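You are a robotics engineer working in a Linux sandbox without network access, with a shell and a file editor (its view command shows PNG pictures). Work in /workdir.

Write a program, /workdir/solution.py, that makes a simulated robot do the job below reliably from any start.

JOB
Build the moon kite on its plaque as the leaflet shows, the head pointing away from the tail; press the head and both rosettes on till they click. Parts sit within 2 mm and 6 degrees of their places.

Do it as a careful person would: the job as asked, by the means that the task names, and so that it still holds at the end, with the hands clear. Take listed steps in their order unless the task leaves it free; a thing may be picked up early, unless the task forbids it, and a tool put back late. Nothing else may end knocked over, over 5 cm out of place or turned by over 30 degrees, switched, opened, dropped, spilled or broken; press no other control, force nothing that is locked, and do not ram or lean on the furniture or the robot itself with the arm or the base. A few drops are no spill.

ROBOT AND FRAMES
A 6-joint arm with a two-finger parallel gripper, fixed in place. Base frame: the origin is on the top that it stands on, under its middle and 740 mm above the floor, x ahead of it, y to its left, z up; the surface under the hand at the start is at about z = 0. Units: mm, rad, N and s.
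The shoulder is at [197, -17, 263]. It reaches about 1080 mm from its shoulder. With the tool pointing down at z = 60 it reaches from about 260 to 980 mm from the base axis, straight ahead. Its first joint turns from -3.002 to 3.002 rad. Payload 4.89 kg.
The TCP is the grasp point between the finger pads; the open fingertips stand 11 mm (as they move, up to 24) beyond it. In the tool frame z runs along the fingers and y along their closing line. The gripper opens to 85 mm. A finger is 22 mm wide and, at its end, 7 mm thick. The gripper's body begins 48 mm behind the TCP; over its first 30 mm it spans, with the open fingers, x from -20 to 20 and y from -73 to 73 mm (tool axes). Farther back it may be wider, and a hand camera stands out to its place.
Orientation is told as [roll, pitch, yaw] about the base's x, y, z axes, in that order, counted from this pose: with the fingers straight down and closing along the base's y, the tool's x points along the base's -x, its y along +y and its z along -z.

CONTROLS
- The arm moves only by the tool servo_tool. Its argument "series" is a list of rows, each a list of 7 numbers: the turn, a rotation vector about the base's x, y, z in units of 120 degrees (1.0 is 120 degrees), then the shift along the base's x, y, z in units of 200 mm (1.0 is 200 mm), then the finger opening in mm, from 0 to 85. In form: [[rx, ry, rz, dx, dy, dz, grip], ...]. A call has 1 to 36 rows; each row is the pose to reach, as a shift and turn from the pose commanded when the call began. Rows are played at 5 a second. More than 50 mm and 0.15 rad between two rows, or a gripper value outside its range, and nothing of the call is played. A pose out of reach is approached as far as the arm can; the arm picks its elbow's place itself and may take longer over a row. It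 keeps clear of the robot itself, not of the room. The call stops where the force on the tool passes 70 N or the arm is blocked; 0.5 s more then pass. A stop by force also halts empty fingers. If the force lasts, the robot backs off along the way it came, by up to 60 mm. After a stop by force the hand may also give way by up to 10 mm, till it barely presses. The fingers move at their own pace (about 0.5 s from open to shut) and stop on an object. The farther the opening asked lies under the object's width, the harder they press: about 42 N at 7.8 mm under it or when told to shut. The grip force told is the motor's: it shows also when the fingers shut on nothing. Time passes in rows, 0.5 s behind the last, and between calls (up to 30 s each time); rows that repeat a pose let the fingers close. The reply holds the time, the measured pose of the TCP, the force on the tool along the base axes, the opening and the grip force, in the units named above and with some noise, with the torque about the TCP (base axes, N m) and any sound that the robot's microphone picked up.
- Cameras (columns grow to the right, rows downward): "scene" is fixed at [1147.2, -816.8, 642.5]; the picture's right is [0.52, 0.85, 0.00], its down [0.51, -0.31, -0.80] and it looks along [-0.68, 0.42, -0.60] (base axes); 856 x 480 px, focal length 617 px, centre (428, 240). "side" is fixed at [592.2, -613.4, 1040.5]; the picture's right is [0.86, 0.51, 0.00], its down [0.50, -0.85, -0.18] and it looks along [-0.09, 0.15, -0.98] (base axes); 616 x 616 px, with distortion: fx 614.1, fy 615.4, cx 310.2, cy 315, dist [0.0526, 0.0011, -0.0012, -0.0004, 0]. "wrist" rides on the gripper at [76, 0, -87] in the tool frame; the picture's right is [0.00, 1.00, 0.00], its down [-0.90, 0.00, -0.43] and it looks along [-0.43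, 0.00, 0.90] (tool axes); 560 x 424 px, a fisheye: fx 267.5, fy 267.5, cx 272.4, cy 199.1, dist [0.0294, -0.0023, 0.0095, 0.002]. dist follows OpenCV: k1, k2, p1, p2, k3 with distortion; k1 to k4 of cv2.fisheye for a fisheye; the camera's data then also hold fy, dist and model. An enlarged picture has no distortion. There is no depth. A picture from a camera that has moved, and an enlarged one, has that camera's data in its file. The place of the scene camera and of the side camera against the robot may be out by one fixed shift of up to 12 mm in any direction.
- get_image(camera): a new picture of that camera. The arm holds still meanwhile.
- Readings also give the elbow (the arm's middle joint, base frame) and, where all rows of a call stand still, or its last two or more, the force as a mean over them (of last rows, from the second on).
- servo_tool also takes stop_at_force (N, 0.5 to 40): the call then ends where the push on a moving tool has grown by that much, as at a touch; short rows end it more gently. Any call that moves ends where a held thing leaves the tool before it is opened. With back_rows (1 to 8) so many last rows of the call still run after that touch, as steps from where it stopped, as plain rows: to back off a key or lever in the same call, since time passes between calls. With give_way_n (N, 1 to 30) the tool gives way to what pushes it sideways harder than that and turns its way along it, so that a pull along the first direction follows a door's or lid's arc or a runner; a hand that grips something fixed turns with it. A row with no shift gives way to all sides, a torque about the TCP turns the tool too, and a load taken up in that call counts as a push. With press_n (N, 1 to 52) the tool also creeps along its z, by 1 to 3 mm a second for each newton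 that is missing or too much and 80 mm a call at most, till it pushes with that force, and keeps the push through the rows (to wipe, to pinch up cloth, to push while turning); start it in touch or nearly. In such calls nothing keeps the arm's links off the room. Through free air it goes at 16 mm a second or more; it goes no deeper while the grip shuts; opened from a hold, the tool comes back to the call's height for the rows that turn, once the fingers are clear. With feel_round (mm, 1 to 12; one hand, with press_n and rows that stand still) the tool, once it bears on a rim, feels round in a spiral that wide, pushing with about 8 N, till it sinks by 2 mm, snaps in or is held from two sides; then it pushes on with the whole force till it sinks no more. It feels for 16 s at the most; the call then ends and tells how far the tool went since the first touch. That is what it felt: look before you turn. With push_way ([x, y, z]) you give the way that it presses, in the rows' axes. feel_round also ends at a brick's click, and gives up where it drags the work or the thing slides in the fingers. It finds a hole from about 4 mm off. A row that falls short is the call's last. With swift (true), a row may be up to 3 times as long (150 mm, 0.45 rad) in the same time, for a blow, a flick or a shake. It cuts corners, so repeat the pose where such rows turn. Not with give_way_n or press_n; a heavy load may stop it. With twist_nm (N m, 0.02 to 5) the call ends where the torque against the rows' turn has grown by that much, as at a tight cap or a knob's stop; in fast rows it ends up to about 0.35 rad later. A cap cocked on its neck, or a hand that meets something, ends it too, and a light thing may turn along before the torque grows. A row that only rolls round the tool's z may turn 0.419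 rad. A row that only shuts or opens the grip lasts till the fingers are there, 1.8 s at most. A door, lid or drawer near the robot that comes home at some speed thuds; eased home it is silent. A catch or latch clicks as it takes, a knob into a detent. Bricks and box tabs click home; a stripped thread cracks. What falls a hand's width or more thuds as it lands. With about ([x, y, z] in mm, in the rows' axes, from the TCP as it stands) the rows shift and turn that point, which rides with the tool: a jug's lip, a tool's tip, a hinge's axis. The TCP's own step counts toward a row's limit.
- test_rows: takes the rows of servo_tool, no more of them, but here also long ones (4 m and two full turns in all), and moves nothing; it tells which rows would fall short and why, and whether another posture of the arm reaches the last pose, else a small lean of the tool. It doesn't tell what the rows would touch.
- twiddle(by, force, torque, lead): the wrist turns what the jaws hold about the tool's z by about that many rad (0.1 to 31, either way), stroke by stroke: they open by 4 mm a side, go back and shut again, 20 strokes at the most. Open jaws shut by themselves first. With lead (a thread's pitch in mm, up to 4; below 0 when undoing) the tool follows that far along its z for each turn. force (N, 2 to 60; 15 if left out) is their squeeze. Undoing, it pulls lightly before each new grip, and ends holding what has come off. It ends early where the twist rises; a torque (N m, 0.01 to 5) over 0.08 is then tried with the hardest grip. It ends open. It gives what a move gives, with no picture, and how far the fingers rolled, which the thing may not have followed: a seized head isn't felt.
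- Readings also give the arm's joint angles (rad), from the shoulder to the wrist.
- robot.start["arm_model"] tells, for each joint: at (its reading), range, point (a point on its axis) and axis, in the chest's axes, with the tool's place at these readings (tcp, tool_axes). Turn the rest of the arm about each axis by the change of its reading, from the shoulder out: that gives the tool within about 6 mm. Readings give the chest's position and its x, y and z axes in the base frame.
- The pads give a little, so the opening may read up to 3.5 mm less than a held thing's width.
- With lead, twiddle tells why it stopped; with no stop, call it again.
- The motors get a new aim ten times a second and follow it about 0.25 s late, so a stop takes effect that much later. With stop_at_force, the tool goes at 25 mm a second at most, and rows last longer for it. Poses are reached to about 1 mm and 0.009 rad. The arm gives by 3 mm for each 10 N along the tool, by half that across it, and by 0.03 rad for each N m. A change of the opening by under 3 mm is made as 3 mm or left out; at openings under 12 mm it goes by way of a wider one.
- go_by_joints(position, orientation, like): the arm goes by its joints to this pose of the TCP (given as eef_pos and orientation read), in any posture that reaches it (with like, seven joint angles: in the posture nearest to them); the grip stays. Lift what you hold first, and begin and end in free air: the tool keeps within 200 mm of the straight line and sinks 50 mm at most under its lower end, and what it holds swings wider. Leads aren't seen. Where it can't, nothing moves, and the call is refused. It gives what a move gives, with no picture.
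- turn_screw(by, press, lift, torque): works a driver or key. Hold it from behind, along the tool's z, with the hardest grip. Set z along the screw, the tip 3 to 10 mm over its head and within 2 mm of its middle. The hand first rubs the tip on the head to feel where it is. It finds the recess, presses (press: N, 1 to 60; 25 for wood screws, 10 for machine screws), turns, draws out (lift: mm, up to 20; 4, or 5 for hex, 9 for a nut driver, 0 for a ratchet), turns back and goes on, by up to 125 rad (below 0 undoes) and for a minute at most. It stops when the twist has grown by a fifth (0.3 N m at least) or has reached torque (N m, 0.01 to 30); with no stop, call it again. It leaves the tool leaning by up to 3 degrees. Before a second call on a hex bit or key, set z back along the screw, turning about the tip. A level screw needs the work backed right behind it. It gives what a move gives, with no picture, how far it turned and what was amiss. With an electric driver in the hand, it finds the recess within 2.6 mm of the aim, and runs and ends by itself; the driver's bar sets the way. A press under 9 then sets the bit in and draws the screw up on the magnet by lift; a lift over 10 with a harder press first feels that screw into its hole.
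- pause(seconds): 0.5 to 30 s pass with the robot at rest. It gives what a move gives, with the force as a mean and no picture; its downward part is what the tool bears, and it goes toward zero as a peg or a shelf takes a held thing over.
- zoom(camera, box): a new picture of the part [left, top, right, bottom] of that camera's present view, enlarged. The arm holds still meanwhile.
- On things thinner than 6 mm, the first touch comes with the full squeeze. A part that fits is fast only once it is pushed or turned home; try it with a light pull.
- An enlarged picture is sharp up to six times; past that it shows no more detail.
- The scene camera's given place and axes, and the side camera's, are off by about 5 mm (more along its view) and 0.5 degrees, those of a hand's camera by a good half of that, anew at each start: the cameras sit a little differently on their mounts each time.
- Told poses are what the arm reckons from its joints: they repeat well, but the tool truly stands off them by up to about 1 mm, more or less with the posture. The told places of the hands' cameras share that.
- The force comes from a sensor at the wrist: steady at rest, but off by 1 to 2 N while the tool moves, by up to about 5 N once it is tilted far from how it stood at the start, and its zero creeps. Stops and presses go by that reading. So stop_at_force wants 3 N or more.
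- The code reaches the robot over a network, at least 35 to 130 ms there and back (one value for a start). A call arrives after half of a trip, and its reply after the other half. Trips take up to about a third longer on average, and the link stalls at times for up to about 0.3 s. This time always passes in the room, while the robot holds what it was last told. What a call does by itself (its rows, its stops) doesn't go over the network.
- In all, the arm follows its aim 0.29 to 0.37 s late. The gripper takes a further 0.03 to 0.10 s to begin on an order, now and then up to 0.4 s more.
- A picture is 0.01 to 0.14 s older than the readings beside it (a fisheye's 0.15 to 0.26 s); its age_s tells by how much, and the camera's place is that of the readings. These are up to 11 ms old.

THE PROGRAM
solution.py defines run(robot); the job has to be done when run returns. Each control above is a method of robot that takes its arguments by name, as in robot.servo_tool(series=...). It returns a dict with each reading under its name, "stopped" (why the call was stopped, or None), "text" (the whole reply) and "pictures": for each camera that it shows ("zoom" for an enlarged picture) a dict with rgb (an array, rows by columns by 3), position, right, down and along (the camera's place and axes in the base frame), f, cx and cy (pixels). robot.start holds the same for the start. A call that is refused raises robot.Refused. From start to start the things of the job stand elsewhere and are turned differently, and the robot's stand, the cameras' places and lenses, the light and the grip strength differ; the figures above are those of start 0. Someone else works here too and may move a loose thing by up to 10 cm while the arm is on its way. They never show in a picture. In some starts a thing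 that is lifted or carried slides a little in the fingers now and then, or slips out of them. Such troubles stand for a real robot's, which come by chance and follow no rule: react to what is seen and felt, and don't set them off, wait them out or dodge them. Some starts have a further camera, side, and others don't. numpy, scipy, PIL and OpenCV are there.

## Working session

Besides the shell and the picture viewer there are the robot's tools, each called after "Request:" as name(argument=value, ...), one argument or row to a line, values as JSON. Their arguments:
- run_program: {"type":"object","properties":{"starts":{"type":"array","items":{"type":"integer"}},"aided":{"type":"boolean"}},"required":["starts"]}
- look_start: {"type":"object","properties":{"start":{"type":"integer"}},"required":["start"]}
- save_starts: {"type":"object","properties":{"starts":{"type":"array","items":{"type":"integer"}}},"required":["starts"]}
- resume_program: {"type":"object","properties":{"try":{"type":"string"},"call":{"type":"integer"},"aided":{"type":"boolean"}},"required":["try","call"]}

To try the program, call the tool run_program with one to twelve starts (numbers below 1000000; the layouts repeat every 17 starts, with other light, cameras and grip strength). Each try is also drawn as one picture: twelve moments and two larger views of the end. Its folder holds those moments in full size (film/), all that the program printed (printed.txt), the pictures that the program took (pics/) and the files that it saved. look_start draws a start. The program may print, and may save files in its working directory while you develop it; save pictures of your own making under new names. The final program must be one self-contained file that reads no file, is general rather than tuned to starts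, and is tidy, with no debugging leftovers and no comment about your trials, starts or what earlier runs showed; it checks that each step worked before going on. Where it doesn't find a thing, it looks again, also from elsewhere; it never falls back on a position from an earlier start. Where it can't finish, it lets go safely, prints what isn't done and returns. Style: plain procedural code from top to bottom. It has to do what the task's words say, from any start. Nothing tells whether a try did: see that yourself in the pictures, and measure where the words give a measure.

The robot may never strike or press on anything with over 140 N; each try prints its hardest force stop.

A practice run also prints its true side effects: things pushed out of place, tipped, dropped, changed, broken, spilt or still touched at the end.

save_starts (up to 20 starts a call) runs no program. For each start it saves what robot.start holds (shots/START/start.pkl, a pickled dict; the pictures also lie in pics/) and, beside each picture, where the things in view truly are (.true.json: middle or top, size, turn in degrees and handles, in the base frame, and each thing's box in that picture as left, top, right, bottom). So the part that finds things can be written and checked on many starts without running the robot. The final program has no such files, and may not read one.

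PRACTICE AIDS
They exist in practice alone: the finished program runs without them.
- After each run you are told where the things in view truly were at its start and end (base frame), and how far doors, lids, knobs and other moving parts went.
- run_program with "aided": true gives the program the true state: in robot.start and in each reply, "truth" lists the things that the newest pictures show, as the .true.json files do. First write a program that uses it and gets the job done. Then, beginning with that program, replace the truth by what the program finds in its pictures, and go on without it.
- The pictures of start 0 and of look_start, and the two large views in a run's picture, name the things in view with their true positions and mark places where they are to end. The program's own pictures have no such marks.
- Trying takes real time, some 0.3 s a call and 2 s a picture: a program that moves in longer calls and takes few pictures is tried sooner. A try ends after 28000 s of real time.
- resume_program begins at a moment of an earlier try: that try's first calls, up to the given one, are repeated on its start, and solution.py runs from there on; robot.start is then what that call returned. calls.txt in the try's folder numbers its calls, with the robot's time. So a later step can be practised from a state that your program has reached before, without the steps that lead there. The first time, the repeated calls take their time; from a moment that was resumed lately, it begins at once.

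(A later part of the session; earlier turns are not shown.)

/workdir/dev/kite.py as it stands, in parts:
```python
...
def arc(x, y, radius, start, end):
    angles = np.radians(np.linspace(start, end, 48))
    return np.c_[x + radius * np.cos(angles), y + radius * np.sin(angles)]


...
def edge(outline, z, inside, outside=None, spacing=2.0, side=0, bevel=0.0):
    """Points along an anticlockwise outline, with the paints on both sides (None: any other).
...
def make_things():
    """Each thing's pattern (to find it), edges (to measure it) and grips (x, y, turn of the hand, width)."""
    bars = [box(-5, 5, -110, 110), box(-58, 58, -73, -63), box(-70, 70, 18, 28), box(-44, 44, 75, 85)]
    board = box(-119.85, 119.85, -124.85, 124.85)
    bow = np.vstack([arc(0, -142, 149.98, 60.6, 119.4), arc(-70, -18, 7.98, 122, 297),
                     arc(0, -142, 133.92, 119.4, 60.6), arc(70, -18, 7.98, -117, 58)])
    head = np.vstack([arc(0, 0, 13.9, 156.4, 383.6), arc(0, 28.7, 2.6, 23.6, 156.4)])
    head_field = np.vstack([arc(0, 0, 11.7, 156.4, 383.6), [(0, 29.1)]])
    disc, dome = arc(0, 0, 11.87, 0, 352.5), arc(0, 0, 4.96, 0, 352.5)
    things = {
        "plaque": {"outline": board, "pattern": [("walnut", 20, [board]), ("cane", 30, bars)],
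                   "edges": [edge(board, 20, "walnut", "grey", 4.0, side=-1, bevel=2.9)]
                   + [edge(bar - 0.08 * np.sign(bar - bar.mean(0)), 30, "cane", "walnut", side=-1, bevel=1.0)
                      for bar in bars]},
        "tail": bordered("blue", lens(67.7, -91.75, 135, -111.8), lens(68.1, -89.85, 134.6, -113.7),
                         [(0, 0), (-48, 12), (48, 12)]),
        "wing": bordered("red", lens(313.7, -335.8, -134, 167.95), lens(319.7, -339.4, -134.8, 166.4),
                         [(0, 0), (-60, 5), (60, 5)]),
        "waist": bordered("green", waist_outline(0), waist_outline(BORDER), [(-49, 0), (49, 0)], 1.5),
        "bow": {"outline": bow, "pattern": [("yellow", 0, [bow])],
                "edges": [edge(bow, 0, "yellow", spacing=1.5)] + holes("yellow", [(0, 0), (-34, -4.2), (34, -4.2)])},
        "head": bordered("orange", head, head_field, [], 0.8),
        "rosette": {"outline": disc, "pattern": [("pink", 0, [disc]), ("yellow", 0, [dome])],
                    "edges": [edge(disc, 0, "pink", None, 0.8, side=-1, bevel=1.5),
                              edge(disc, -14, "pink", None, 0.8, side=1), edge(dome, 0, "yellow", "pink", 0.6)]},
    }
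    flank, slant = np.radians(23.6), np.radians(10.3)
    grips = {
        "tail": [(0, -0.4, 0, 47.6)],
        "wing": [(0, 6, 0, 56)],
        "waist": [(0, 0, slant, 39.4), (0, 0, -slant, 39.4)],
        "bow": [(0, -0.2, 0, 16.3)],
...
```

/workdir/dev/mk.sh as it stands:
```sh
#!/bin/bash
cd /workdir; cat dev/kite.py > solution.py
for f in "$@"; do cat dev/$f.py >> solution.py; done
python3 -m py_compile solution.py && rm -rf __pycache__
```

View /workdir/v/ros.png

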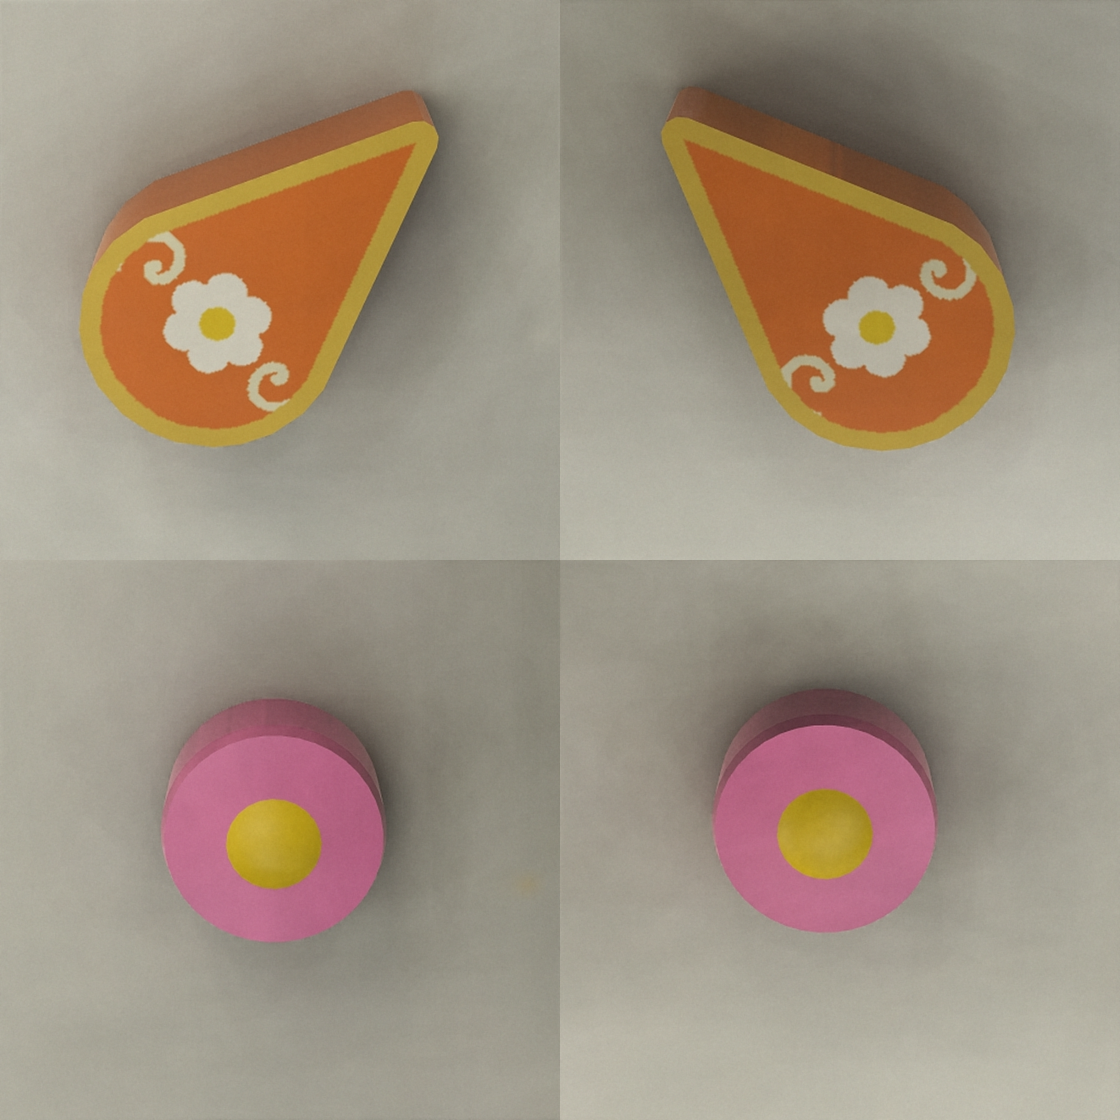

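```bash
cd /workdir && python3 - <<'EOF'
s=open('dev/kite.py').read()
s=s.replace('edge(disc, 0, "pink", None, 0.8, side=-1, bevel=1.5)','edge(disc, 0, "pink", None, 0.8, side=-1, bevel=1.8)')
s=s.replace("arc(0, 0, 11.87, 0, 352.5), arc(0, 0, 4.96","arc(0, 0, 11.83, 0, 352.5), arc(0, 0, 4.96")
open('dev/kite.py','w').write(s)
EOF
python3 dev/t2.py | tail -3; dev/mk.sh debug
```

```text
rosette z 13.8 [ 648.1  -528.71] -0.03(54/92) -0.00(26/92) 0.00(51/51)
rosette z 13.8 [ 648.27 -528.55] -0.03(54/92) 0.03(8/92) 0.00(51/51)
rosette z 13.7 [ 648.42 -528.83] -0.03(53/92) 0.02(31/92) 0.00(51/51)
```

Request:
run_program(
  starts=[0],
)

```text
start 0: the program ran to its end; ended at 196 s after 147 calls; force stops 0; side effects: wau bow is still touched; picture: runs/006_start0/film.png
truly, at the start (base frame, mm): kite plaque middle [543.0, -360.0, 26.0], turned 6.0 degrees; crescent tail middle [272.0, -309.0, 21.0], turned 3.0 degrees; kite wing middle [280.0, -416.0, 21.0], turned -2.0 degrees; humming bow middle [790.0, -437.0, 21.0], turned 2.0 degrees; waist piece middle [790.0, -367.0, 21.0], turned 92.0 degrees; rosette middle [712.0, -383.0, 7.0], turned 16.0 degrees; rosette middle [648.0, -530.0, 7.0], turned 32.0 degrees; kite head middle [810.0, -262.0, 7.0], turned 44.0 degrees
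truly, at the end (base frame, mm): kite plaque middle [543.0, -360.0, 26.0], turned 6.0 degrees; crescent tail middle [550.0, -419.0, 33.0], turned 6.0 degrees; kite wing middle [541.0, -336.0, 33.0], turned 6.0 degrees; humming bow middle [536.0, -286.0, 52.0], turned 6.0 degrees; waist piece middle [547.0, -391.0, 39.0], turned 6.0 degrees; rosette middle [541.0, -343.0, 49.0], turned 22.0 degrees; rosette middle [551.0, -440.0, 49.0], turned 36.0 degrees; kite head middle [810.0, -262.0, 7.0], turned 44.0 degrees; leaflet middle [567.0, -49.0, 133.0], turned -5.0 degrees
tail: stands 1.0 mm over its seat
tail is off by [ 0.26 -0.32  0.07  0.01 -0.    0.  ]
wing: stands 0.4 mm over its seat
wing is off by [-0.26  0.61  0.6  -0.04 -0.01 -0.  ]
waist: stands 0.1 mm over its seat
waist is off by [-0.71  0.19  0.1  -0.   -0.   -0.  ]
rosette: stands 1.2 mm over its seat
rosette is off by [-0.18  0.1  -0.04 -0.01  0.01  0.  ]
rosette: stands 1.1 mm over its seat
rosette is off by [ 0.09  0.08 -0.7  -0.   -0.01  0.  ]
Not done: the bow did not go on
```

```bash
cd /workdir && cut -c1-260 runs/006_start0/log.txt | sed -n 1,150p
```

```text
  c1 servo_tool 1  t1 [117.6, -628.6, 335.4] [-0.002, 0.0, 0.0] F [0.0, 0.3, -0.2] g 85.3 0.2 
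  c2 get_image {'camera': 'scene'}
  c3 get_image {'camera': 'side'}
> survey
  c4 servo_tool 16  t6 [545.6, -364.3, 334.6] [-0.004, 0.0, 1.632] F [-0.2, -0.4, 0.0] g 85.3 0.1 mean force: [-0.26, -0.23, 0.12]
  c5 get_image {'camera': 'wrist'}
  c6 servo_tool 17  t11 [545.4, -364.3, 334.3] [-0.005, -0.002, -0.168] F [-0.3, -0.1, 0.3] g 85.3 0.1 mean force: [-0.52, -0.36, 0.22]
  c7 get_image {'camera': 'wrist'}
  c8 servo_tool 19  t15 [545.4, -364.3, 334.8] [0.0, -0.002, -2.168] F [-0.6, -0.3, 0.3] g 85.3 0.1 mean force: [-0.54, -0.25, 0.4]
  c9 get_image {'camera': 'wrist'}
  c10 get_image {'camera': 'scene'}
  c11 get_image {'camera': 'side'}
< survey None cpu 0.1
  c12 zoom {'camera': 'wrist', 'box': [124, 33, 413, 255]}
  fit#1 plaque (542.36 -357.35 -1.14 | 0.31 -0.02 6.05) share 0.82 d [ 0.02  1.16 -1.14  0.31 -0.03 -1.95] f409
> find_leaflet
< find_leaflet (554.10 -145.45 0.00 | 62.00 0.00 -5.80) cpu 0.8
  c13 servo_tool 8  t19 [542.6, -357.4, 149.7] [-0.002, 0.002, -1.868] F [0.0, 0.1, 0.2] g 85.3 0.0 mean force: [0.1, 0.06, 0.01]
  c14 zoom {'camera': 'wrist', 'box': [99, 33, 417, 293]}
  c15 servo_tool 19  t24 [542.6, -357.6, 149.7] [0.0, 0.0, 0.136] F [-0.1, -0.5, 0.6] g 85.3 0.1 mean force: [-0.12, -0.09, 0.7]
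  c16 zoom {'camera': 'wrist', 'box': [130, 33, 420, 267]}
> calibrate
< calibrate True cpu 0.2
mount error [ 1.08  0.86 -1.29 -0.15  0.13  0.33] plaque (543.79 -360.06 0.00 | 0.00 0.00 5.77)
> find_leaflet
< find_leaflet (555.26 -143.71 0.00 | 62.00 0.00 -5.80) cpu 0.8
> sightings tail
< sightings ['(273.79 -331.28 24.00 | 0.00 0.00 4.00)'] cpu 0.5
> pick_up tail (0, -80, 36)
> plan_grip tail (0, -80, 36)
< plan_grip [[0, -0.4, 0, 47.6], 0.0] cpu 0.0
  c17 servo_tool 10  t28 [274.3, -331.6, 109.2] [0.0, 0.0, 0.072] F [0.4, -0.1, 0.1] g 85.3 0.2 mean force: [-0.37, -0.14, 0.23]
  c18 zoom {'camera': 'wrist', 'box': [174, 33, 407, 311]}
> measure_part tail
  fit#2 tail (273.70 -329.26 23.89 | 0.21 -0.25 2.85) share 0.89 d [-3.15  0.96 -0.11  0.21 -0.25 -1.15] f446
< measure_part (273.70 -329.26 23.89 | 0.21 -0.25 2.85) cpu 0.1
> plan_grip tail (0, -80, 36)
< plan_grip [[0, -0.4, 0, 47.6], 0.0] cpu 0.0
  c19 servo_tool 4  t30 [274.0, -329.0, 70.9] [0.0, 0.0, 0.054] F [0.0, 0.1, 1.0] g 62.1 0.1 mean force: [0.12, -0.18, 0.53]
  c20 zoom {'camera': 'wrist', 'box': [207, 34, 411, 322]}
> measure_part tail
  fit#3 tail (273.57 -329.50 23.82 | 0.12 -0.15 2.86) share 0.87 d [-3.11  1.2  -0.18  0.12 -0.15 -1.14] f427
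< measure_part (273.57 -329.50 23.82 | 0.12 -0.15 2.86) cpu 0.1
  c21 servo_tool 1  t31 [273.4, -330.0, 54.8] [0.0, 0.0, 0.054] F [-0.3, -0.3, 0.7] g 62.1 0.1 
  c22 servo_tool 5 {'stop_at_force': 5} t33 [273.9, -330.0, 38.7] [0.0, 0.0, 0.054] F [-0.3, -0.1, 0.8] g 62.1 0.0 
  c23 servo_tool 3  t34 [274.0, -329.9, 38.8] [0.0, 0.0, 0.054] F [-0.8, 0.8, 1.3] g 47.6 41.7 mean force: [-0.24, 0.21, 1.22]
  c24 servo_tool 4  t36 [273.7, -330.1, 82.6] [0.0, 0.0, 0.054] F [0.1, -0.2, 0.0] g 47.6 41.8 
< pick_up (-0.51 0.43 -14.80 | 0.00 0.00 -0.23) cpu 0.3
> put_on tail (0, -80, 36)
> line_up tail (0, -80, 36)
  c25 servo_tool 1  t37 [273.7, -330.0, 82.4] [0.0, 0.0, 0.054] F [-0.4, 0.2, 0.0] g 47.6 41.6 
  c26 servo_tool 13  t40 [552.6, -439.6, 82.3] [0.002, 0.001, 0.1] F [-0.2, 0.1, -0.7] g 47.6 42.0 
  c27 servo_tool 4  t42 [552.9, -439.8, 76.0] [0.002, 0.001, 0.1] F [0.0, -0.4, -0.1] g 47.6 41.7 mean force: [-0.21, 0.02, 0.16]
  c28 zoom {'camera': 'wrist', 'box': [181, 33, 448, 315]}
  fit#4 plaque (543.85 -359.83 -0.09 | -0.04 -0.02 5.81) share 0.44 d [ 0.08  0.22 -0.09 -0.04 -0.02  0.04] f409
  c29 zoom {'camera': 'wrist', 'box': [201, 33, 443, 352]}
  fit#5 tail (552.31 -439.39 61.14 | 0.12 0.09 5.46) share 0.71 d [ 0.22  0.08 -0.05  0.01 -0.07 -0.08] f358
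< line_up ['(552.28 -439.85 50.81 | -0.05 0.05 6.12)', '(-0.28 0.50 -14.85 | 0.01 -0.07 -0.31)'] cpu 0.1
  c30 servo_tool 2  t43 [552.9, -439.8, 75.9] [0.002, 0.002, 0.108] F [-0.4, -0.1, 0.3] g 47.6 42.0 
  c31 servo_tool 12 {'stop_at_force': 8} t46 [552.7, -440.3, 51.8] [0.0, 0.002, 0.108] F [-1.8, 0.9, 5.7] g 47.6 41.8 
  c32 servo_tool 3  t48 [552.7, -440.3, 51.8] [0.0, 0.002, 0.108] F [-0.6, -0.3, 0.8] g 59.2 0.1 mean force: [-0.35, -0.2, 0.83]
  c33 servo_tool 2  t49 [552.6, -440.1, 80.3] [0.0, 0.002, 0.108] F [-0.5, -0.2, 0.3] g 59.2 0.1 
< put_on True cpu 0.1
> inspect tail (0, -80, 36)
  c34 servo_tool 1  t51 [552.2, -439.6, 111.1] [0.0, 0.002, 0.108] F [-0.2, 0.0, 0.1] g 85.3 0.1 
  c35 servo_tool 3  t52 [552.2, -439.6, 111.0] [0.0, 0.002, 0.108] F [-0.3, 0.1, 0.2] g 85.3 0.1 mean force: [-0.25, -0.08, 0.04]
  c36 zoom {'camera': 'wrist', 'box': [196, 33, 448, 290]}
  fit#6 plaque (543.78 -359.65 -0.27 | -0.09 -0.03 5.78) share 0.64 d [-0.05  0.19 -0.27 -0.09 -0.03 -0.03] f451
  c37 zoom {'camera': 'wrist', 'box': [219, 44, 388, 296]}
  fit#7 tail (552.11 -439.48 35.93 | 0.27 -0.15 5.95) share 0.86 d [ 0.26 -0.32  0.07  0.36 -0.12  0.17] f512
< inspect [ 0.26 -0.32  0.07  0.01 -0.    0.  ] cpu 0.1
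> sightings wing
< sightings ['(283.96 -422.51 24.00 | 0.00 0.00 -4.00)'] cpu 0.5
> pick_up wing (0, 18, 36)
> plan_grip wing (0, 18, 36)
< plan_grip [[0, 6, 0, 56], 0.0] cpu 0.0
  c38 servo_tool 9  t55 [284.6, -416.1, 107.5] [0.004, 0.0, -0.068] F [0.3, 0.0, 0.4] g 85.3 0.1 mean force: [-0.32, -0.12, 0.44]
  c39 zoom {'camera': 'wrist', 'box': [168, 33, 370, 326]}
> measure_part wing
  fit#8 wing (280.65 -421.55 23.93 | -0.57 -0.31 -1.94) share 0.89 d [-3.74  0.87 -0.07 -0.56 -0.32  2.05] f437
< measure_part (280.65 -421.55 23.93 | -0.57 -0.31 -1.94) cpu 0.1
> plan_grip wing (0, 18, 36)
< plan_grip [[0, 6, 0, 56], 0.0] cpu 0.0
  c40 servo_tool 4  t57 [281.0, -415.2, 69.3] [0.002, 0.0, -0.031] F [-0.2, 0.2, 1.1] g 70.5 0.0 mean force: [-0.01, -0.33, 0.78]
  c41 zoom {'camera': 'wrist', 'box': [199, 33, 338, 338]}
> measure_part wing
  fit#9 wing (280.54 -421.59 24.20 | -0.57 -0.26 -1.95) share 0.90 d [ 2.6   0.14  0.2  -0.57 -0.25 -1.95] f429
< measure_part (280.54 -421.59 24.20 | -0.57 -0.26 -1.95) cpu 0.1
  c42 servo_tool 1  t58 [281.0, -415.3, 53.6] [0.002, 0.0, -0.031] F [-0.1, -0.3, 0.7] g 70.5 0.1 
  c43 servo_tool 5 {'stop_at_force': 5} t60 [281.0, -415.4, 37.8] [0.002, 0.0, -0.031] F [-0.3, 0.4, 0.8] g 70.5 0.1 
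  c44 servo_tool 3  t62 [281.0, -415.4, 37.9] [0.0, 0.0, -0.031] F [-0.2, -0.3, 1.5] g 56.0 42.0 mean force: [-0.09, -0.04, 1.27]
  c45 servo_tool 4  t63 [280.9, -415.1, 80.8] [0.002, 0.0, -0.031] F [-0.4, 0.1, -0.4] g 56.0 41.7 
< pick_up (-0.15 -6.21 -13.90 | 0.00 0.00 -0.17) cpu 0.3
> put_on wing (0, 18, 36)
> line_up wing (0, 18, 36)
  c46 servo_tool 1  t64 [281.1, -415.2, 82.0] [0.002, 0.0, -0.031] F [-0.4, 0.2, -0.4] g 56.0 42.3 
  c47 servo_tool 12  t67 [541.7, -335.4, 81.2] [0.002, -0.005, 0.103] F [-0.8, -0.3, 0.1] g 56.0 42.0 
  c48 servo_tool 4  t69 [541.6, -335.3, 74.9] [0.002, -0.005, 0.103] F [0.0, -0.3, 0.4] g 56.0 41.5 mean force: [-0.19, -0.18, 0.62]
  c49 zoom {'camera': 'wrist', 'box': [95, 33, 437, 311]}
  fit#10 plaque (543.85 -359.83 0.17 | 0.01 -0.09 5.77) share 0.31 d [ 0.05 -0.19  0.17  0.01 -0.09 -0.01] f330
  c50 zoom {'camera': 'wrist', 'box': [190, 33, 344, 364]}
  fit#11 wing (541.99 -340.55 61.23 | -0.38 -0.39 5.64) share 0.76 d [-0.13  0.69  0.08 -0.5  -0.11 -0.13] f386
< line_up ['(541.70 -336.53 50.04 | 0.51 0.02 6.08)', '(-0.28 -5.53 -13.82 | -0.50 -0.11 -0.30)'] cpu 0.1
  c51 servo_tool 2  t70 [541.5, -336.4, 74.7] [0.007, 0.002, 0.103] F [0.0, -0.2, 0.3] g 56.0 41.7 
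  c52 servo_tool 12 {'stop_at_force': 8} t74 [541.6, -336.4, 50.4] [0.004, 0.002, 0.103] F [-0.5, 0.1, 3.4] g 56.0 41.7 
  c53 servo_tool 3  t75 [541.5, -336.4, 49.4] [0.011, -0.004, 0.103] F [-0.2, 0.1, 0.7] g 68.4 0.1 mean force: [-0.04, 0.12, 1.38]
  c54 servo_tool 2  t76 [541.6, -336.5, 79.5] [0.011, -0.004, 0.103] F [0.0, 0.3, 0.3] g 68.4 0.1 
< put_on True cpu 0.1
> inspect wing (0, 18, 36)
  c55 servo_tool 1  t77 [541.8, -336.4, 111.2] [0.009, -0.005, 0.103] F [-0.1, -0.3, 0.0] g 85.3 0.1 
  c56 servo_tool 3  t78 [542.3, -341.6, 111.4] [0.003, 0.002, 0.103] F [-0.2, 0.6, 0.4] g 85.3 0.1 mean force: [0.01, -0.13, 0.43]
  c57 zoom {'camera': 'wrist', 'box': [95, 33, 418, 286]}
  fit#12 plaque (543.99 -360.01 0.07 | -0.05 -0.09 5.76) share 0.43 d [ 0.12 -0.19  0.07 -0.05 -0.09 -0.01] f354
  c58 zoom {'camera': 'wrist', 'box': [221, 33, 333, 311]}
  fit#13 wing (541.80 -341.50 36.65 | -2.41 -0.45 5.69) share 0.81 d [-0.26  0.61  0.6  -2.36 -0.36 -0.08] f480
< inspect [-0.26  0.61  0.6  -0.04 -0.01 -0.  ] cpu 0.1
> sightings waist
< sightings ['(788.99 -367.51 24.00 | 0.00 0.00 4.00)'] cpu 0.6
> pick_up waist (0, -31, 42)
> plan_grip waist (0, -31, 42)
< plan_grip [[0, 0, -0.18, 39.4], 0.0] cpu 0.0
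  c59 servo_tool 9  t82 [788.8, -367.3, 110.1] [0.002, -0.002, -0.106] F [-0.5, 0.1, 0.5] g 85.3 0.0 mean force: [-0.23, 0.01, 0.8]
  c60 zoom {'camera': 'wrist', 'box': [184, 35, 358, 292]}
> measure_part waist
  fit#14 waist (790.67 -366.31 24.18 | -0.06 -0.15 2.00) share 0.93 d [ 0.18 -0.3   0.18 -0.06 -0.15  2.  ] f511
< measure_part (790.67 -366.31 24.18 | -0.06 -0.15 2.00) cpu 0.1
> plan_grip waist (0, -31, 42)
< plan_grip [[0, 0, -0.18, 39.4], 0.0] cpu 0.0
  c61 servo_tool 4  t84 [790.7, -366.4, 71.6] [0.0, -0.003, -0.143] F [-0.6, -0.2, 1.2] g 53.1 0.1 mean force: [-0.16, -0.38, 0.74]
  c62 zoom {'camera': 'wrist', 'box': [216, 88, 323, 298]}
> measure_part waist
  fit#15 waist (790.57 -366.15 24.23 | -0.03 -0.07 1.99) share 0.94 d [-0.68  0.16  0.23 -0.03 -0.07  1.99] f670
< measure_part (790.57 -366.15 24.23 | -0.03 -0.07 1.99) cpu 0.1
  c63 servo_tool 1  t85 [790.6, -366.3, 56.5] [0.0, -0.003, -0.143] F [-0.3, 0.0, 1.4] g 53.1 0.0 
  c64 servo_tool 5 {'stop_at_force': 5} t86 [790.6, -366.3, 40.0] [0.0, -0.003, -0.143] F [-0.2, -0.1, 1.3] g 53.1 0.1 
  c65 servo_tool 3  t88 [790.6, -366.3, 40.0] [0.0, -0.003, -0.143] F [0.0, 0.4, 1.2] g 39.1 42.5 mean force: [-0.25, 0.01, 1.3]
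  c66 servo_tool 4  t90 [790.7, -366.2, 83.9] [0.0, -0.003, -0.143] F [-0.1, 0.3, 0.1] g 39.1 41.9 
< pick_up (0.03 0.14 -16.00 | 0.03 0.17 10.18) cpu 0.3
> put_on waist (0, -31, 42)
  c67 servo_tool 10  t92 [544.3, -360.2, 84.0] [0.0, -0.003, -0.143] F [0.0, 0.0, 0.4] g 39.1 41.6 
  c68 servo_tool 13  t96 [544.2, -360.3, 83.1] [0.0, -0.001, -1.649] F [0.0, 0.3, 0.4] g 39.1 41.9 
> line_up waist (0, -31, 42)
  c69 servo_tool 1  t96 [544.3, -360.3, 83.2] [0.0, -0.001, -1.647] F [0.4, -0.2, 0.9] g 39.1 42.0 mean force: [0.34, 0.04, 0.64]
  c70 servo_tool 2  t98 [546.6, -390.8, 83.6] [0.0, -0.001, -1.647] F [-0.6, 0.4, 0.7] g 39.1 41.4 
  c71 servo_tool 4  t99 [546.7, -390.9, 76.9] [0.0, -0.001, -1.647] F [-0.4, 0.1, 1.0] g 39.1 41.4 mean force: [-0.12, -0.12, 0.76]
  c72 zoom {'camera': 'wrist', 'box': [95, 33, 425, 307]}
  fit#16 plaque (543.78 -360.27 -0.07 | 0.06 -0.03 5.82) share 0.25 d [-0.24 -0.24 -0.07  0.06 -0.03  0.05] f345
  c73 zoom {'camera': 'wrist', 'box': [210, 101, 326, 330]}
  fit#17 waist (546.93 -390.25 60.92 | 0.16 0.06 -84.37) share 0.83 d [ 0.03  0.26  0.18  0.06 -0.07 -0.19] f604
< line_up ['(546.52 -391.10 57.72 | -0.06 -0.05 -94.17)', '(0.01 0.40 -15.82 | 0.09 0.10 9.99)'] cpu 0.1
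```

View /workdir/runs/006_start0/film.png

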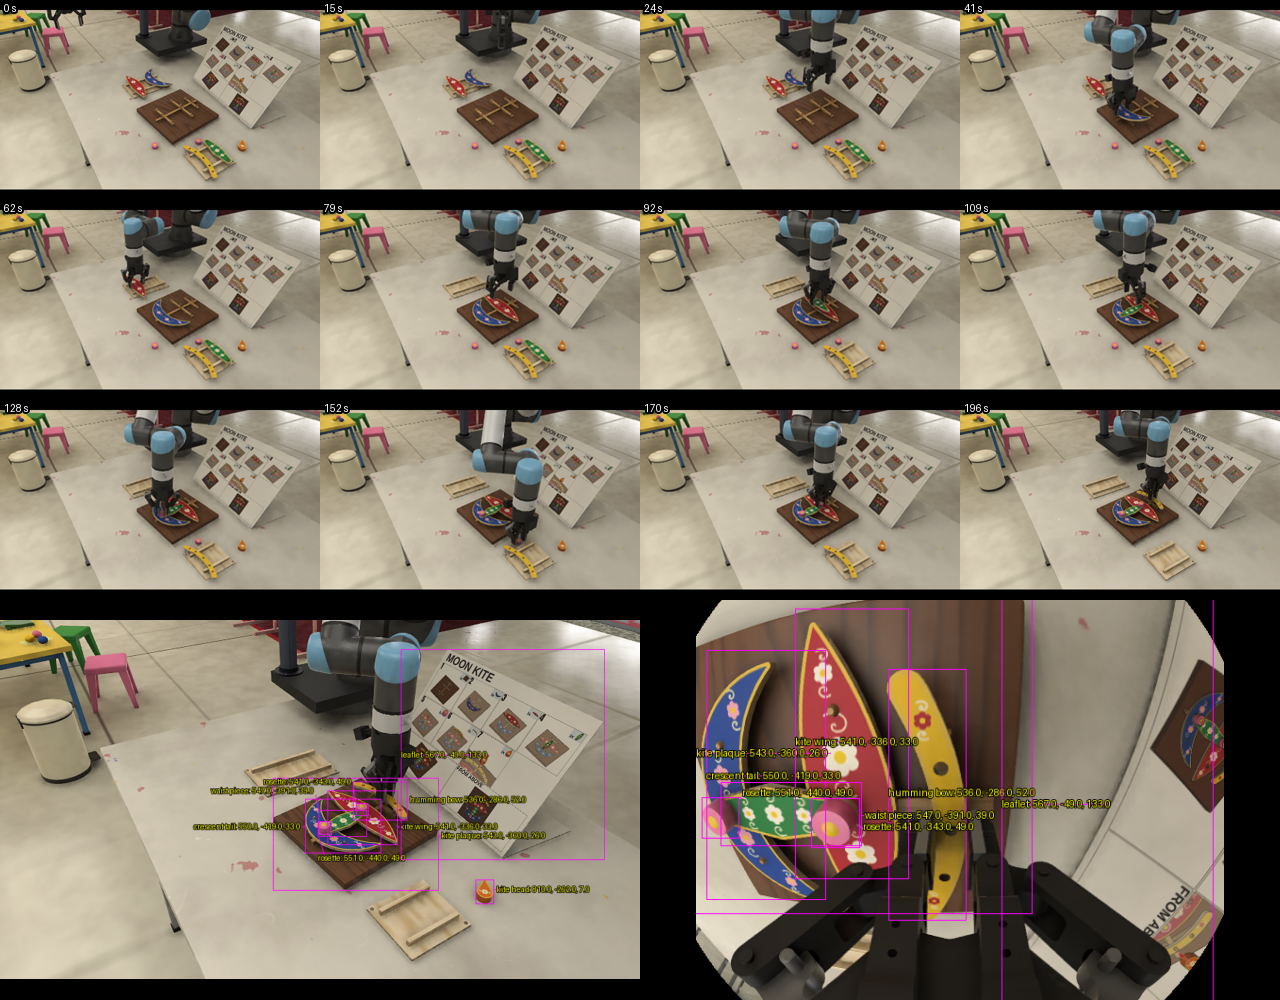

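```bash
cd /workdir && cut -c1-300 runs/006_start0/log.txt | sed -n '151,400p' | grep -v "zoom\|plan_grip\|measure_part"
```

```text
  c74 servo_tool 2  t101 [546.7, -390.9, 77.0] [0.0, -0.001, -1.647] F [-0.1, 0.1, 0.8] g 39.1 41.6 
  c75 servo_tool 9 {'stop_at_force': 8} t103 [546.8, -391.2, 57.8] [-0.002, -0.001, -1.647] F [-0.6, 0.6, 2.8] g 39.1 41.6 
  c76 servo_tool 3  t105 [546.9, -391.0, 56.8] [-0.002, -0.001, -1.647] F [0.0, -0.3, 0.9] g 51.3 0.0 mean force: [0.06, -0.01, 1.4]
  c77 servo_tool 2  t106 [546.4, -390.8, 86.9] [-0.002, -0.001, -1.647] F [-0.1, 0.0, 0.1] g 51.3 0.0 
< put_on True cpu 0.1
> inspect waist (0, -31, 42)
  c78 servo_tool 1  t107 [546.7, -391.1, 116.7] [-0.002, -0.001, -1.647] F [0.6, 0.0, 0.4] g 85.3 0.0 
  c79 servo_tool 3  t109 [546.7, -391.1, 116.7] [-0.002, -0.001, -1.647] F [0.0, 0.2, 0.5] g 85.3 0.1 mean force: [0.03, 0.13, 0.37]
  fit#18 plaque (543.76 -360.19 0.08 | 0.04 -0.06 5.80) share 0.41 d [-0.01  0.08  0.08  0.04 -0.06 -0.02] f369
  fit#19 waist (546.98 -390.34 42.15 | -0.01 0.03 -84.41) share 0.81 d [-0.71  0.19  0.1  -0.07 -0.01 -0.21] f778
< inspect [-0.71  0.19  0.1  -0.   -0.   -0.  ] cpu 0.1
> sightings rosette
< sightings ['(647.66 -526.99 14.00 | 0.00 0.00 0.00)', '(710.86 -380.59 14.00 | 0.00 0.00 0.00)'] cpu 0.1
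> pick_up rosette (0, -80, 56)
  c82 servo_tool 12  t112 [647.2, -527.4, 96.9] [-0.002, -0.004, -0.522] F [-0.1, 0.0, 0.6] g 85.3 0.1 mean force: [-0.09, 0.08, 0.68]
  fit#20 rosette (648.40 -528.78 13.69 | -0.17 0.29 -0.00) share 0.93 d [ 0.43 -0.69 -0.31 -0.17  0.29 -0.  ] f883
  c84 servo_tool 4  t114 [647.8, -528.8, 58.9] [0.0, 0.0, -0.522] F [0.1, 0.5, 1.1] g 33.9 0.0 mean force: [0.2, 0.1, 0.77]
  fit#21 rosette (648.45 -528.86 13.97 | -0.37 0.04 -0.00) share 0.91 d [ 0.58 -0.16 -0.03 -0.37  0.04  0.  ] f1772
  c86 servo_tool 1  t115 [648.1, -529.1, 43.4] [0.0, 0.0, -0.522] F [-0.3, 0.0, 0.8] g 33.9 0.1 
  c87 servo_tool 5 {'stop_at_force': 5} t117 [648.3, -528.7, 26.6] [0.0, 0.0, -0.522] F [0.4, 0.0, 1.3] g 33.9 0.0 
  c88 servo_tool 3  t118 [648.2, -528.8, 27.2] [0.0, 0.0, -0.522] F [0.2, 0.5, 1.2] g 23.5 41.5 mean force: [0.11, 0.04, 1.31]
  c89 servo_tool 6  t120 [648.3, -528.8, 88.8] [0.0, 0.0, -0.522] F [0.1, -0.1, 0.3] g 23.5 41.8 
< pick_up (0.24 0.07 -13.20 | 0.00 0.00 29.91) cpu 0.1
> put_on rosette (0, -80, 56)
> line_up rosette (0, -80, 56)
  c90 servo_tool 1  t121 [648.3, -528.9, 88.7] [0.0, 0.0, -0.522] F [0.0, 0.4, 0.3] g 23.5 41.7 
  c91 servo_tool 7  t123 [551.7, -439.4, 88.8] [0.0, 0.0, -0.522] F [-0.1, 0.2, 0.9] g 23.5 42.1 
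  c92 servo_tool 4  t125 [551.5, -439.3, 82.1] [0.0, 0.0, -0.522] F [0.1, 0.3, 1.2] g 23.5 41.6 mean force: [0.15, 0.12, 1.09]
  fit#22 plaque (543.86 -359.73 0.13 | -0.00 -0.02 5.77) share 0.25 d [ 0.14  0.45  0.13 -0.   -0.02 -0.04] f325
  fit#23 rosette (552.20 -438.91 69.34 | -0.12 -0.12 0.03) share 0.65 d [ 0.38  0.17  0.37 -0.19 -0.1   0.  ] f1718
< line_up ['(551.28 -439.48 68.97 | 0.12 0.17 -29.88)', '(0.48 0.40 -12.83 | -0.19 -0.10 29.91)'] cpu 0.1
  c95 servo_tool 2  t126 [551.5, -439.3, 82.1] [0.0, 0.0, -0.522] F [0.3, 0.2, 1.1] g 23.5 41.6 
  c96 servo_tool 7 {'stop_at_force': 8} t128 [551.4, -439.6, 70.2] [0.0, 0.0, -0.522] F [-0.3, 0.6, 4.7] g 23.5 41.9 
  c97 servo_tool 6 {'press_n': 15, 'push_way': [0, 0, -1]} t130 [551.3, -439.7, 69.0] [0.002, -0.002, -0.522] F [-3.8, 4.3, 16.0] g 23.5 42.1 mean force: [-3.18, 3.23, 13.34] | heard: snap
  c98 servo_tool 6 {'press_n': 25, 'push_way': [0, 0, -1]} t132 [551.5, -439.8, 68.7] [-0.002, -0.002, -0.522] F [-6.1, 7.4, 26.8] g 23.5 41.5 mean force: [-5.28, 6.53, 23.72]
  c99 servo_tool 6 {'press_n': 35, 'push_way': [0, 0, -1]} t134 [551.8, -440.2, 66.2] [0.002, -0.004, -0.522] F [-5.7, 7.6, 35.1] g 23.5 40.7 mean force: [-4.9, 7.04, 32.04]
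  c100 servo_tool 6 {'press_n': 50, 'push_way': [0, 0, -1]} t136 [551.9, -440.4, 66.0] [0.009, 0.0, -0.522] F [-9.6, 11.6, 51.7] g 23.5 40.8 mean force: [-8.78, 10.82, 48.08]
  c101 servo_tool 1  t137 [551.9, -440.4, 66.0] [0.01, 0.0, -0.522] F [-8.1, 9.6, 44.3] g 23.5 40.7 
  c102 servo_tool 3  t140 [551.9, -440.4, 66.0] [0.014, 0.0, -0.522] F [0.0, 0.5, 1.2] g 36.0 0.0 mean force: [0.05, 0.29, 1.09]
  c103 servo_tool 2  t141 [551.3, -439.8, 77.4] [0.005, 0.0, -0.522] F [0.5, 0.0, 0.1] g 36.0 0.3 
< put_on True cpu 0.1
> inspect rosette (0, -80, 56)
  c104 servo_tool 2  t142 [551.3, -439.4, 130.7] [0.005, 0.0, -0.522] F [0.4, 0.3, -0.1] g 85.3 0.1 
  c105 servo_tool 3  t144 [551.8, -438.7, 130.8] [-0.004, 0.002, -0.522] F [0.4, 0.2, 0.4] g 85.3 0.0 mean force: [0.21, 0.25, 0.2]
  fit#24 plaque (544.12 -360.06 0.03 | -0.09 -0.05 5.79) share 0.41 d [ 0.23 -0.36  0.03 -0.09 -0.05  0.03] f365
  fit#25 rosette (551.95 -439.49 56.11 | -0.53 0.22 5.79) share 0.83 d [-0.18  0.1  -0.04 -0.44  0.26  0.  ] f2089
< inspect [-0.18  0.1  -0.04 -0.01  0.    0.  ] cpu 0.1
> sightings rosette
< sightings ['(711.22 -381.16 14.00 | 0.00 0.00 0.00)'] cpu 0.1
> pick_up rosette (0, 18, 56)
  c108 servo_tool 7  t146 [711.3, -380.5, 97.0] [-0.004, 0.002, -0.522] F [-0.3, 0.3, 0.9] g 85.3 0.1 mean force: [0.07, 0.3, 0.59]
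  fit#26 rosette (712.68 -382.06 13.51 | 0.03 0.15 -0.00) share 0.87 d [ 0.46 -0.19 -0.49  0.03  0.15 -0.  ] f883
  c110 servo_tool 9  t149 [712.2, -381.5, 59.8] [-0.003, 0.002, -0.002] F [0.3, 0.3, 1.0] g 34.5 0.0 mean force: [0.2, 0.12, 0.99]
  fit#27 rosette (712.64 -382.19 13.64 | -0.11 -0.17 0.00) share 0.92 d [ 0.94  0.15 -0.36 -0.11 -0.17  0.  ] f1772
  c112 servo_tool 1  t150 [712.4, -381.4, 43.5] [-0.002, 0.003, -0.002] F [0.4, 0.3, 1.0] g 34.5 0.0 
  c113 servo_tool 5 {'stop_at_force': 5} t152 [712.4, -381.8, 27.5] [-0.003, 0.002, -0.002] F [0.0, 0.2, 0.5] g 34.5 0.0 
  c114 servo_tool 3  t153 [712.4, -381.8, 27.5] [-0.002, 0.002, -0.002] F [0.3, 0.0, 0.9] g 23.5 42.1 mean force: [-0.02, 0.31, 0.98]
  c115 servo_tool 6  t155 [712.3, -381.6, 89.4] [-0.003, 0.002, -0.002] F [0.8, 0.6, 0.2] g 23.5 41.7 
< pick_up (0.06 -0.36 -13.50 | 0.11 -0.11 0.11) cpu 0.2
> put_on rosette (0, 18, 56)
> line_up rosette (0, 18, 56)
  c116 servo_tool 1  t156 [712.3, -381.6, 89.3] [-0.003, 0.002, -0.002] F [0.3, 0.5, 0.4] g 23.5 42.5 
  c117 servo_tool 8  t158 [542.4, -341.5, 89.8] [-0.003, 0.002, -0.003] F [0.7, 0.2, 0.7] g 23.5 41.8 
  c118 servo_tool 4  t160 [541.7, -341.3, 82.5] [-0.003, 0.002, -0.002] F [-0.2, 0.3, 1.0] g 23.5 41.9 mean force: [0.07, 0.05, 0.83]
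  fit#28 plaque (543.83 -360.07 0.15 | 0.03 -0.08 5.80) share 0.33 d [-0.29  0.02  0.15  0.03 -0.08  0.01] f350
  fit#29 rosette (541.59 -340.78 68.64 | -0.04 -0.19 0.00) share 0.63 d [ 0.09  0.73 -0.46 -0.04 -0.22 -0.  ] f1741
< line_up ['(541.85 -342.57 70.12 | -0.04 0.26 -0.11)', '(0.15 0.37 -13.96 | 0.07 -0.33 0.11)'] cpu 0.1
  c121 servo_tool 2  t162 [542.0, -342.5, 82.3] [-0.003, 0.002, -0.002] F [0.1, 0.6, 0.7] g 23.5 42.0 
  c122 servo_tool 7 {'stop_at_force': 8} t164 [542.1, -342.4, 71.2] [-0.003, 0.002, -0.002] F [-0.3, 0.4, 4.5] g 23.5 42.3 
  c123 servo_tool 6 {'press_n': 15, 'push_way': [0, 0, -1]} t166 [541.5, -342.2, 69.9] [-0.003, 0.003, -0.002] F [-3.0, 2.5, 13.4] g 23.5 42.1 mean force: [-2.12, 2.5, 12.47] | heard: snap
  c124 servo_tool 6 {'press_n': 25, 'push_way': [0, 0, -1]} t168 [541.6, -342.2, 69.8] [-0.002, 0.003, -0.003] F [-5.7, 5.6, 25.2] g 23.5 41.3 mean force: [-5.17, 5.35, 23.56]
  c125 servo_tool 6 {'press_n': 35, 'push_way': [0, 0, -1]} t170 [542.4, -342.4, 66.2] [-0.005, 0.0, -0.003] F [-4.9, 6.3, 34.6] g 23.5 42.3 mean force: [-4.87, 6.09, 30.96]
  c126 servo_tool 6 {'press_n': 50, 'push_way': [0, 0, -1]} t171 [542.5, -342.3, 66.1] [-0.012, 0.002, -0.004] F [-8.7, 10.5, 49.9] g 23.5 41.8 mean force: [-8.2, 9.91, 47.85]
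  c127 servo_tool 1  t172 [542.5, -342.3, 66.0] [-0.012, 0.002, -0.004] F [-6.6, 8.4, 40.0] g 23.5 41.7 
  c128 servo_tool 3  t175 [542.4, -342.2, 66.0] [-0.014, 0.0, -0.004] F [-0.2, 0.2, 1.1] g 36.0 0.1 mean force: [-0.16, 0.19, 1.03]
  c129 servo_tool 2  t176 [541.8, -341.6, 80.6] [-0.011, 0.007, -0.004] F [0.0, 0.2, 0.4] g 36.0 0.0 
< put_on True cpu 0.2
> inspect rosette (0, 18, 56)
  c130 servo_tool 2  t177 [541.6, -342.0, 130.3] [-0.005, 0.004, -0.003] F [0.3, 0.5, 0.7] g 85.3 0.1 
  c131 servo_tool 3  t178 [542.0, -343.1, 130.5] [0.003, 0.0, -0.004] F [-0.3, 0.2, 0.0] g 85.3 0.1 mean force: [-0.06, 0.15, 0.45]
  fit#30 plaque (544.26 -359.93 0.16 | -0.00 -0.06 5.85) share 0.31 d [ 0.44  0.11  0.16 -0.   -0.06  0.05] f391
  fit#31 rosette (542.44 -341.94 55.46 | -0.20 -0.68 5.85) share 0.70 d [ 0.09  0.08 -0.7  -0.2  -0.62  0.  ] f2089
< inspect [ 0.09  0.08 -0.7  -0.   -0.01  0.  ] cpu 0.1
> sightings bow
< sightings ['(792.78 -426.90 24.00 | 0.00 0.00 0.00)', '(1077.87 171.22 24.00 | 0.00 0.00 40.00)'] cpu 0.7
> pick_up bow (0, 84, 36)
  c134 servo_tool 9  t182 [791.9, -427.5, 111.4] [0.007, -0.004, 0.003] F [-0.1, 0.0, 0.7] g 85.3 0.1 mean force: [0.3, 0.13, 0.83]
  fit#32 bow (790.76 -427.11 24.14 | 0.38 -0.15 1.97) share 0.97 d [-3.53 -0.73  0.14  0.39 -0.14  1.97] f490
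  c136 servo_tool 4  t184 [791.2, -427.9, 73.4] [0.01, 0.002, 0.035] F [0.3, 0.4, 1.3] g 30.4 0.1 mean force: [0.25, 0.0, 0.74]
  fit#33 bow (790.75 -427.21 24.10 | 0.20 -0.11 1.95) share 0.96 d [-2.08 -0.63  0.1   0.2  -0.11  1.95] f518
  c138 servo_tool 1  t185 [791.2, -427.8, 57.7] [0.012, 0.002, 0.035] F [0.4, 0.2, 1.8] g 30.4 0.1 
  c139 servo_tool 5 {'stop_at_force': 5} t186 [791.5, -427.8, 41.2] [0.01, 0.002, 0.035] F [0.2, 0.4, 1.0] g 30.4 0.0 
  c140 servo_tool 3  t188 [791.5, -427.8, 41.1] [0.01, 0.002, 0.035] F [-0.1, 0.4, 1.0] g 16.5 42.3 mean force: [0.18, 0.3, 1.14]
  c141 servo_tool 4  t190 [790.6, -428.4, 85.6] [0.012, 0.002, 0.035] F [-0.1, 0.3, 0.1] g 16.5 41.9 
< pick_up (-0.65 0.45 -17.11 | -0.57 -0.12 -0.06) cpu 0.3
> put_on bow (0, 84, 36)
> line_up bow (0, 84, 36)
  c142 servo_tool 1  t190 [790.7, -428.1, 84.4] [0.01, 0.002, 0.035] F [0.7, 0.7, 0.6] g 16.5 41.7 
  c143 servo_tool 13  t194 [536.6, -277.5, 84.9] [0.018, -0.002, 0.105] F [0.1, -0.3, 0.1] g 16.5 42.0 
  c144 servo_tool 5  t196 [536.4, -277.5, 72.1] [0.018, -0.002, 0.105] F [0.3, 0.7, 1.4] g 16.5 41.8 mean force: [0.01, 0.39, 1.05]
  fit#34 plaque (544.04 -359.74 0.07 | 0.01 -0.05 5.83) share 0.14 d [-0.19  0.2   0.07  0.01 -0.05 -0.03] f403
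  c146 get_image {'camera': 'wrist'}
  fit#35 plaque (542.76 -347.83 0.09 | 0.02 -0.05 5.80) share 0.03 d [ 1.5  -0.01  0.09  0.02 -0.05  1.95] f403
  fit#36 bow (535.83 -276.30 55.23 | -0.00 -0.30 6.13) share 0.67 d [ 0.05  0.37  0.07 -0.46 -0.09  0.19] f453
< line_up [None, '(-0.60 0.82 -17.04 | -1.03 -0.20 0.14)'] cpu 0.3
< put_on False cpu 0.3
```

```bash
cd /workdir && cat > dev/sheet.py <<'EOF'
import sys,cv2,numpy as np
d=sys.argv[1]; ns=sys.argv[2:]
ims=[]
for n in ns:
    im=cv2.imread(f'{d}/fit{int(n):03d}.jpg' if n.isdigit() else f'{d}/{n}')
    k=560/max(im.shape[:2]); im=cv2.resize(im,None,fx=k,fy=k,interpolation=cv2.INTER_AREA) if abs(k-1)>1e-6 else im
    c=np.zeros((560,560,3),np.uint8); c[:im.shape[0],:im.shape[1]]=im; ims.append(c)
w=2 if len(ims)<=4 else 3
w=min(w,len(ims))
while len(ims)%w: ims.append(np.zeros((560,560,3),np.uint8))
cv2.imwrite('v/sheet.png',np.vstack([np.hstack(ims[i:i+w]) for i in range(0,len(ims),w)]))
EOF
python3 dev/sheet.py runs/006_start0 5 13 22 23 34 36; ls runs/006_start0/pics | head -5
```

```text
000_scene.json
000_scene.png
000_side.json
000_side.png
000_wrist.json
```

View /workdir/v/sheet.png

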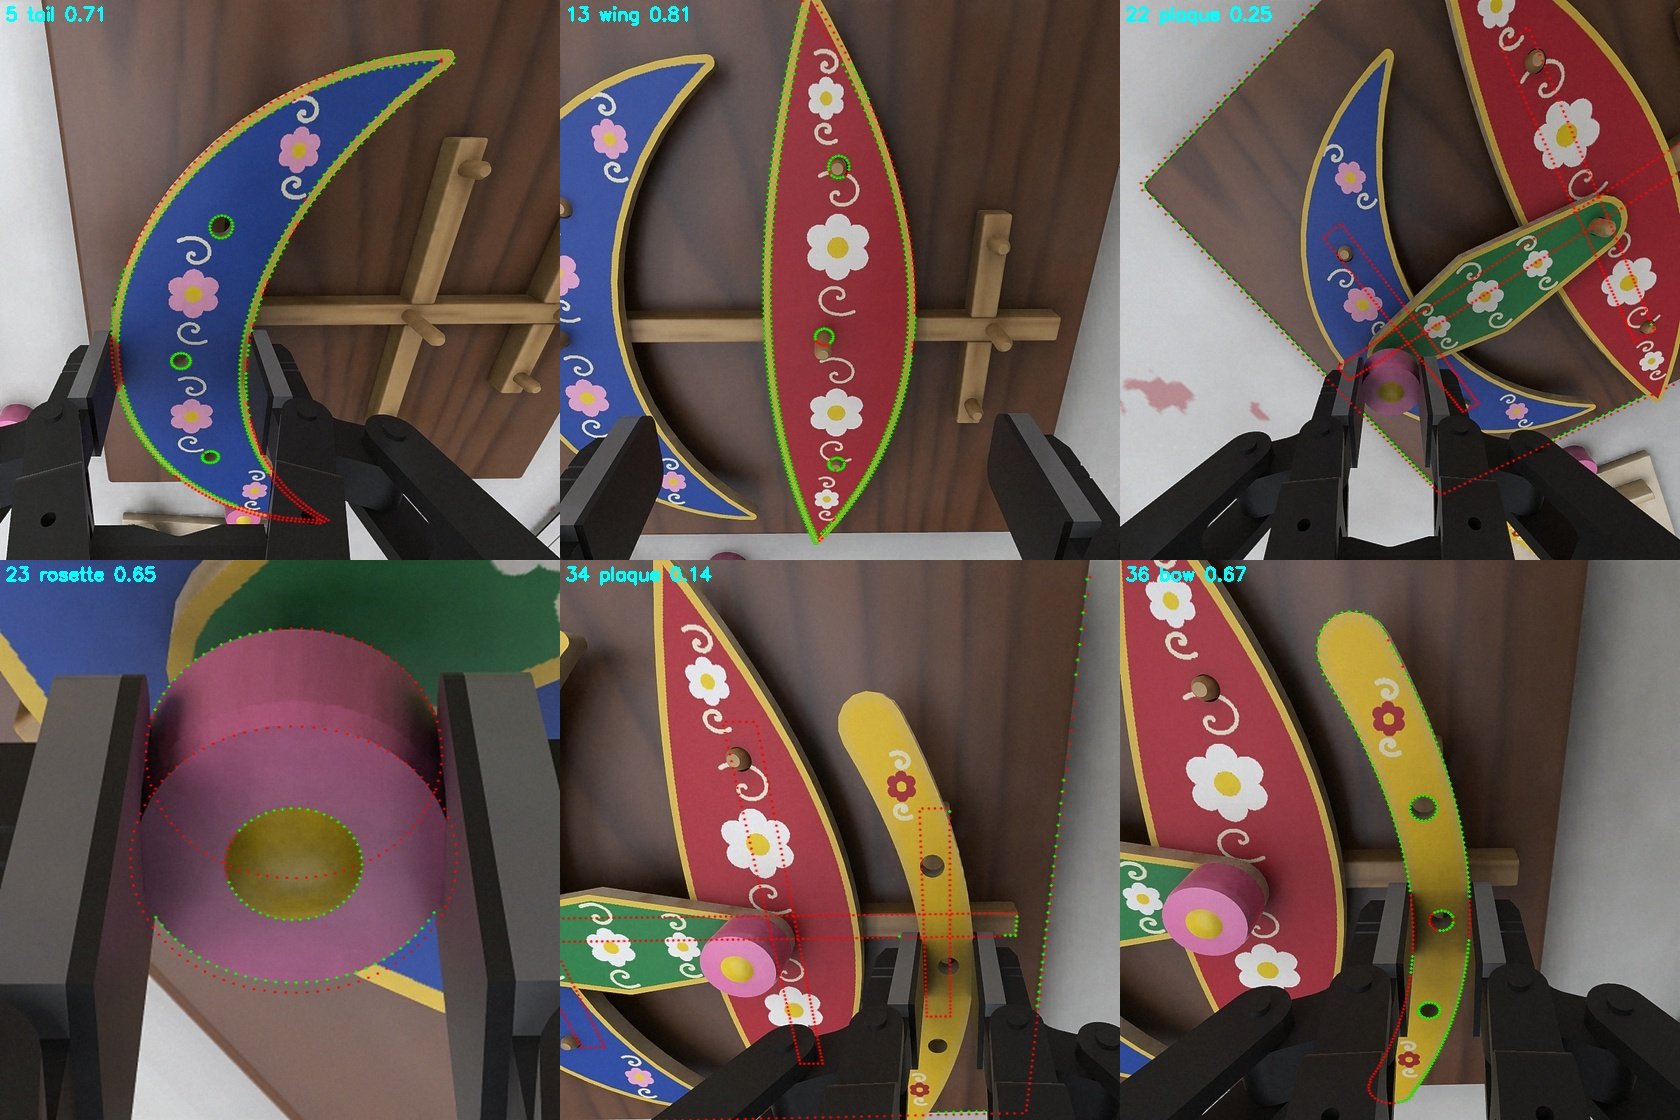

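```bash
cd /workdir
ls runs/006_start0/pics | tail -12; cat runs/006_start0/pics/$(ls runs/006_start0/pics | grep wrist.json | tail -1); tail -5 runs/006_start0/calls.txt | cut -c1-300
```

```text
158_zoom.json
158_zoom.png
161_zoom.json
161_zoom.png
163_zoom.json
163_zoom.png
172_zoom.json
172_zoom.png
173_wrist.json
173_wrist.png
174_zoom.json
174_zoom.png
{"position": [460.6, -286.4, 159.2], "right": [-0.1044, 0.9944, 0.0177], "down": [0.8972, 0.0865, 0.4332], "along": [0.4293, 0.0611, -0.9012], "f": 267.5, "cx": 272.4, "cy": 199.1, "fy": 267.5, "dist": [0.0294, -0.0023, 0.0095, 0.002], "model": "fisheye", "age_s": 0.26}143 193.7 s servo_tool
144 195.5 s servo_tool
145 195.6 s zoom
146 195.7 s get_image
147 195.9 s zoom
```

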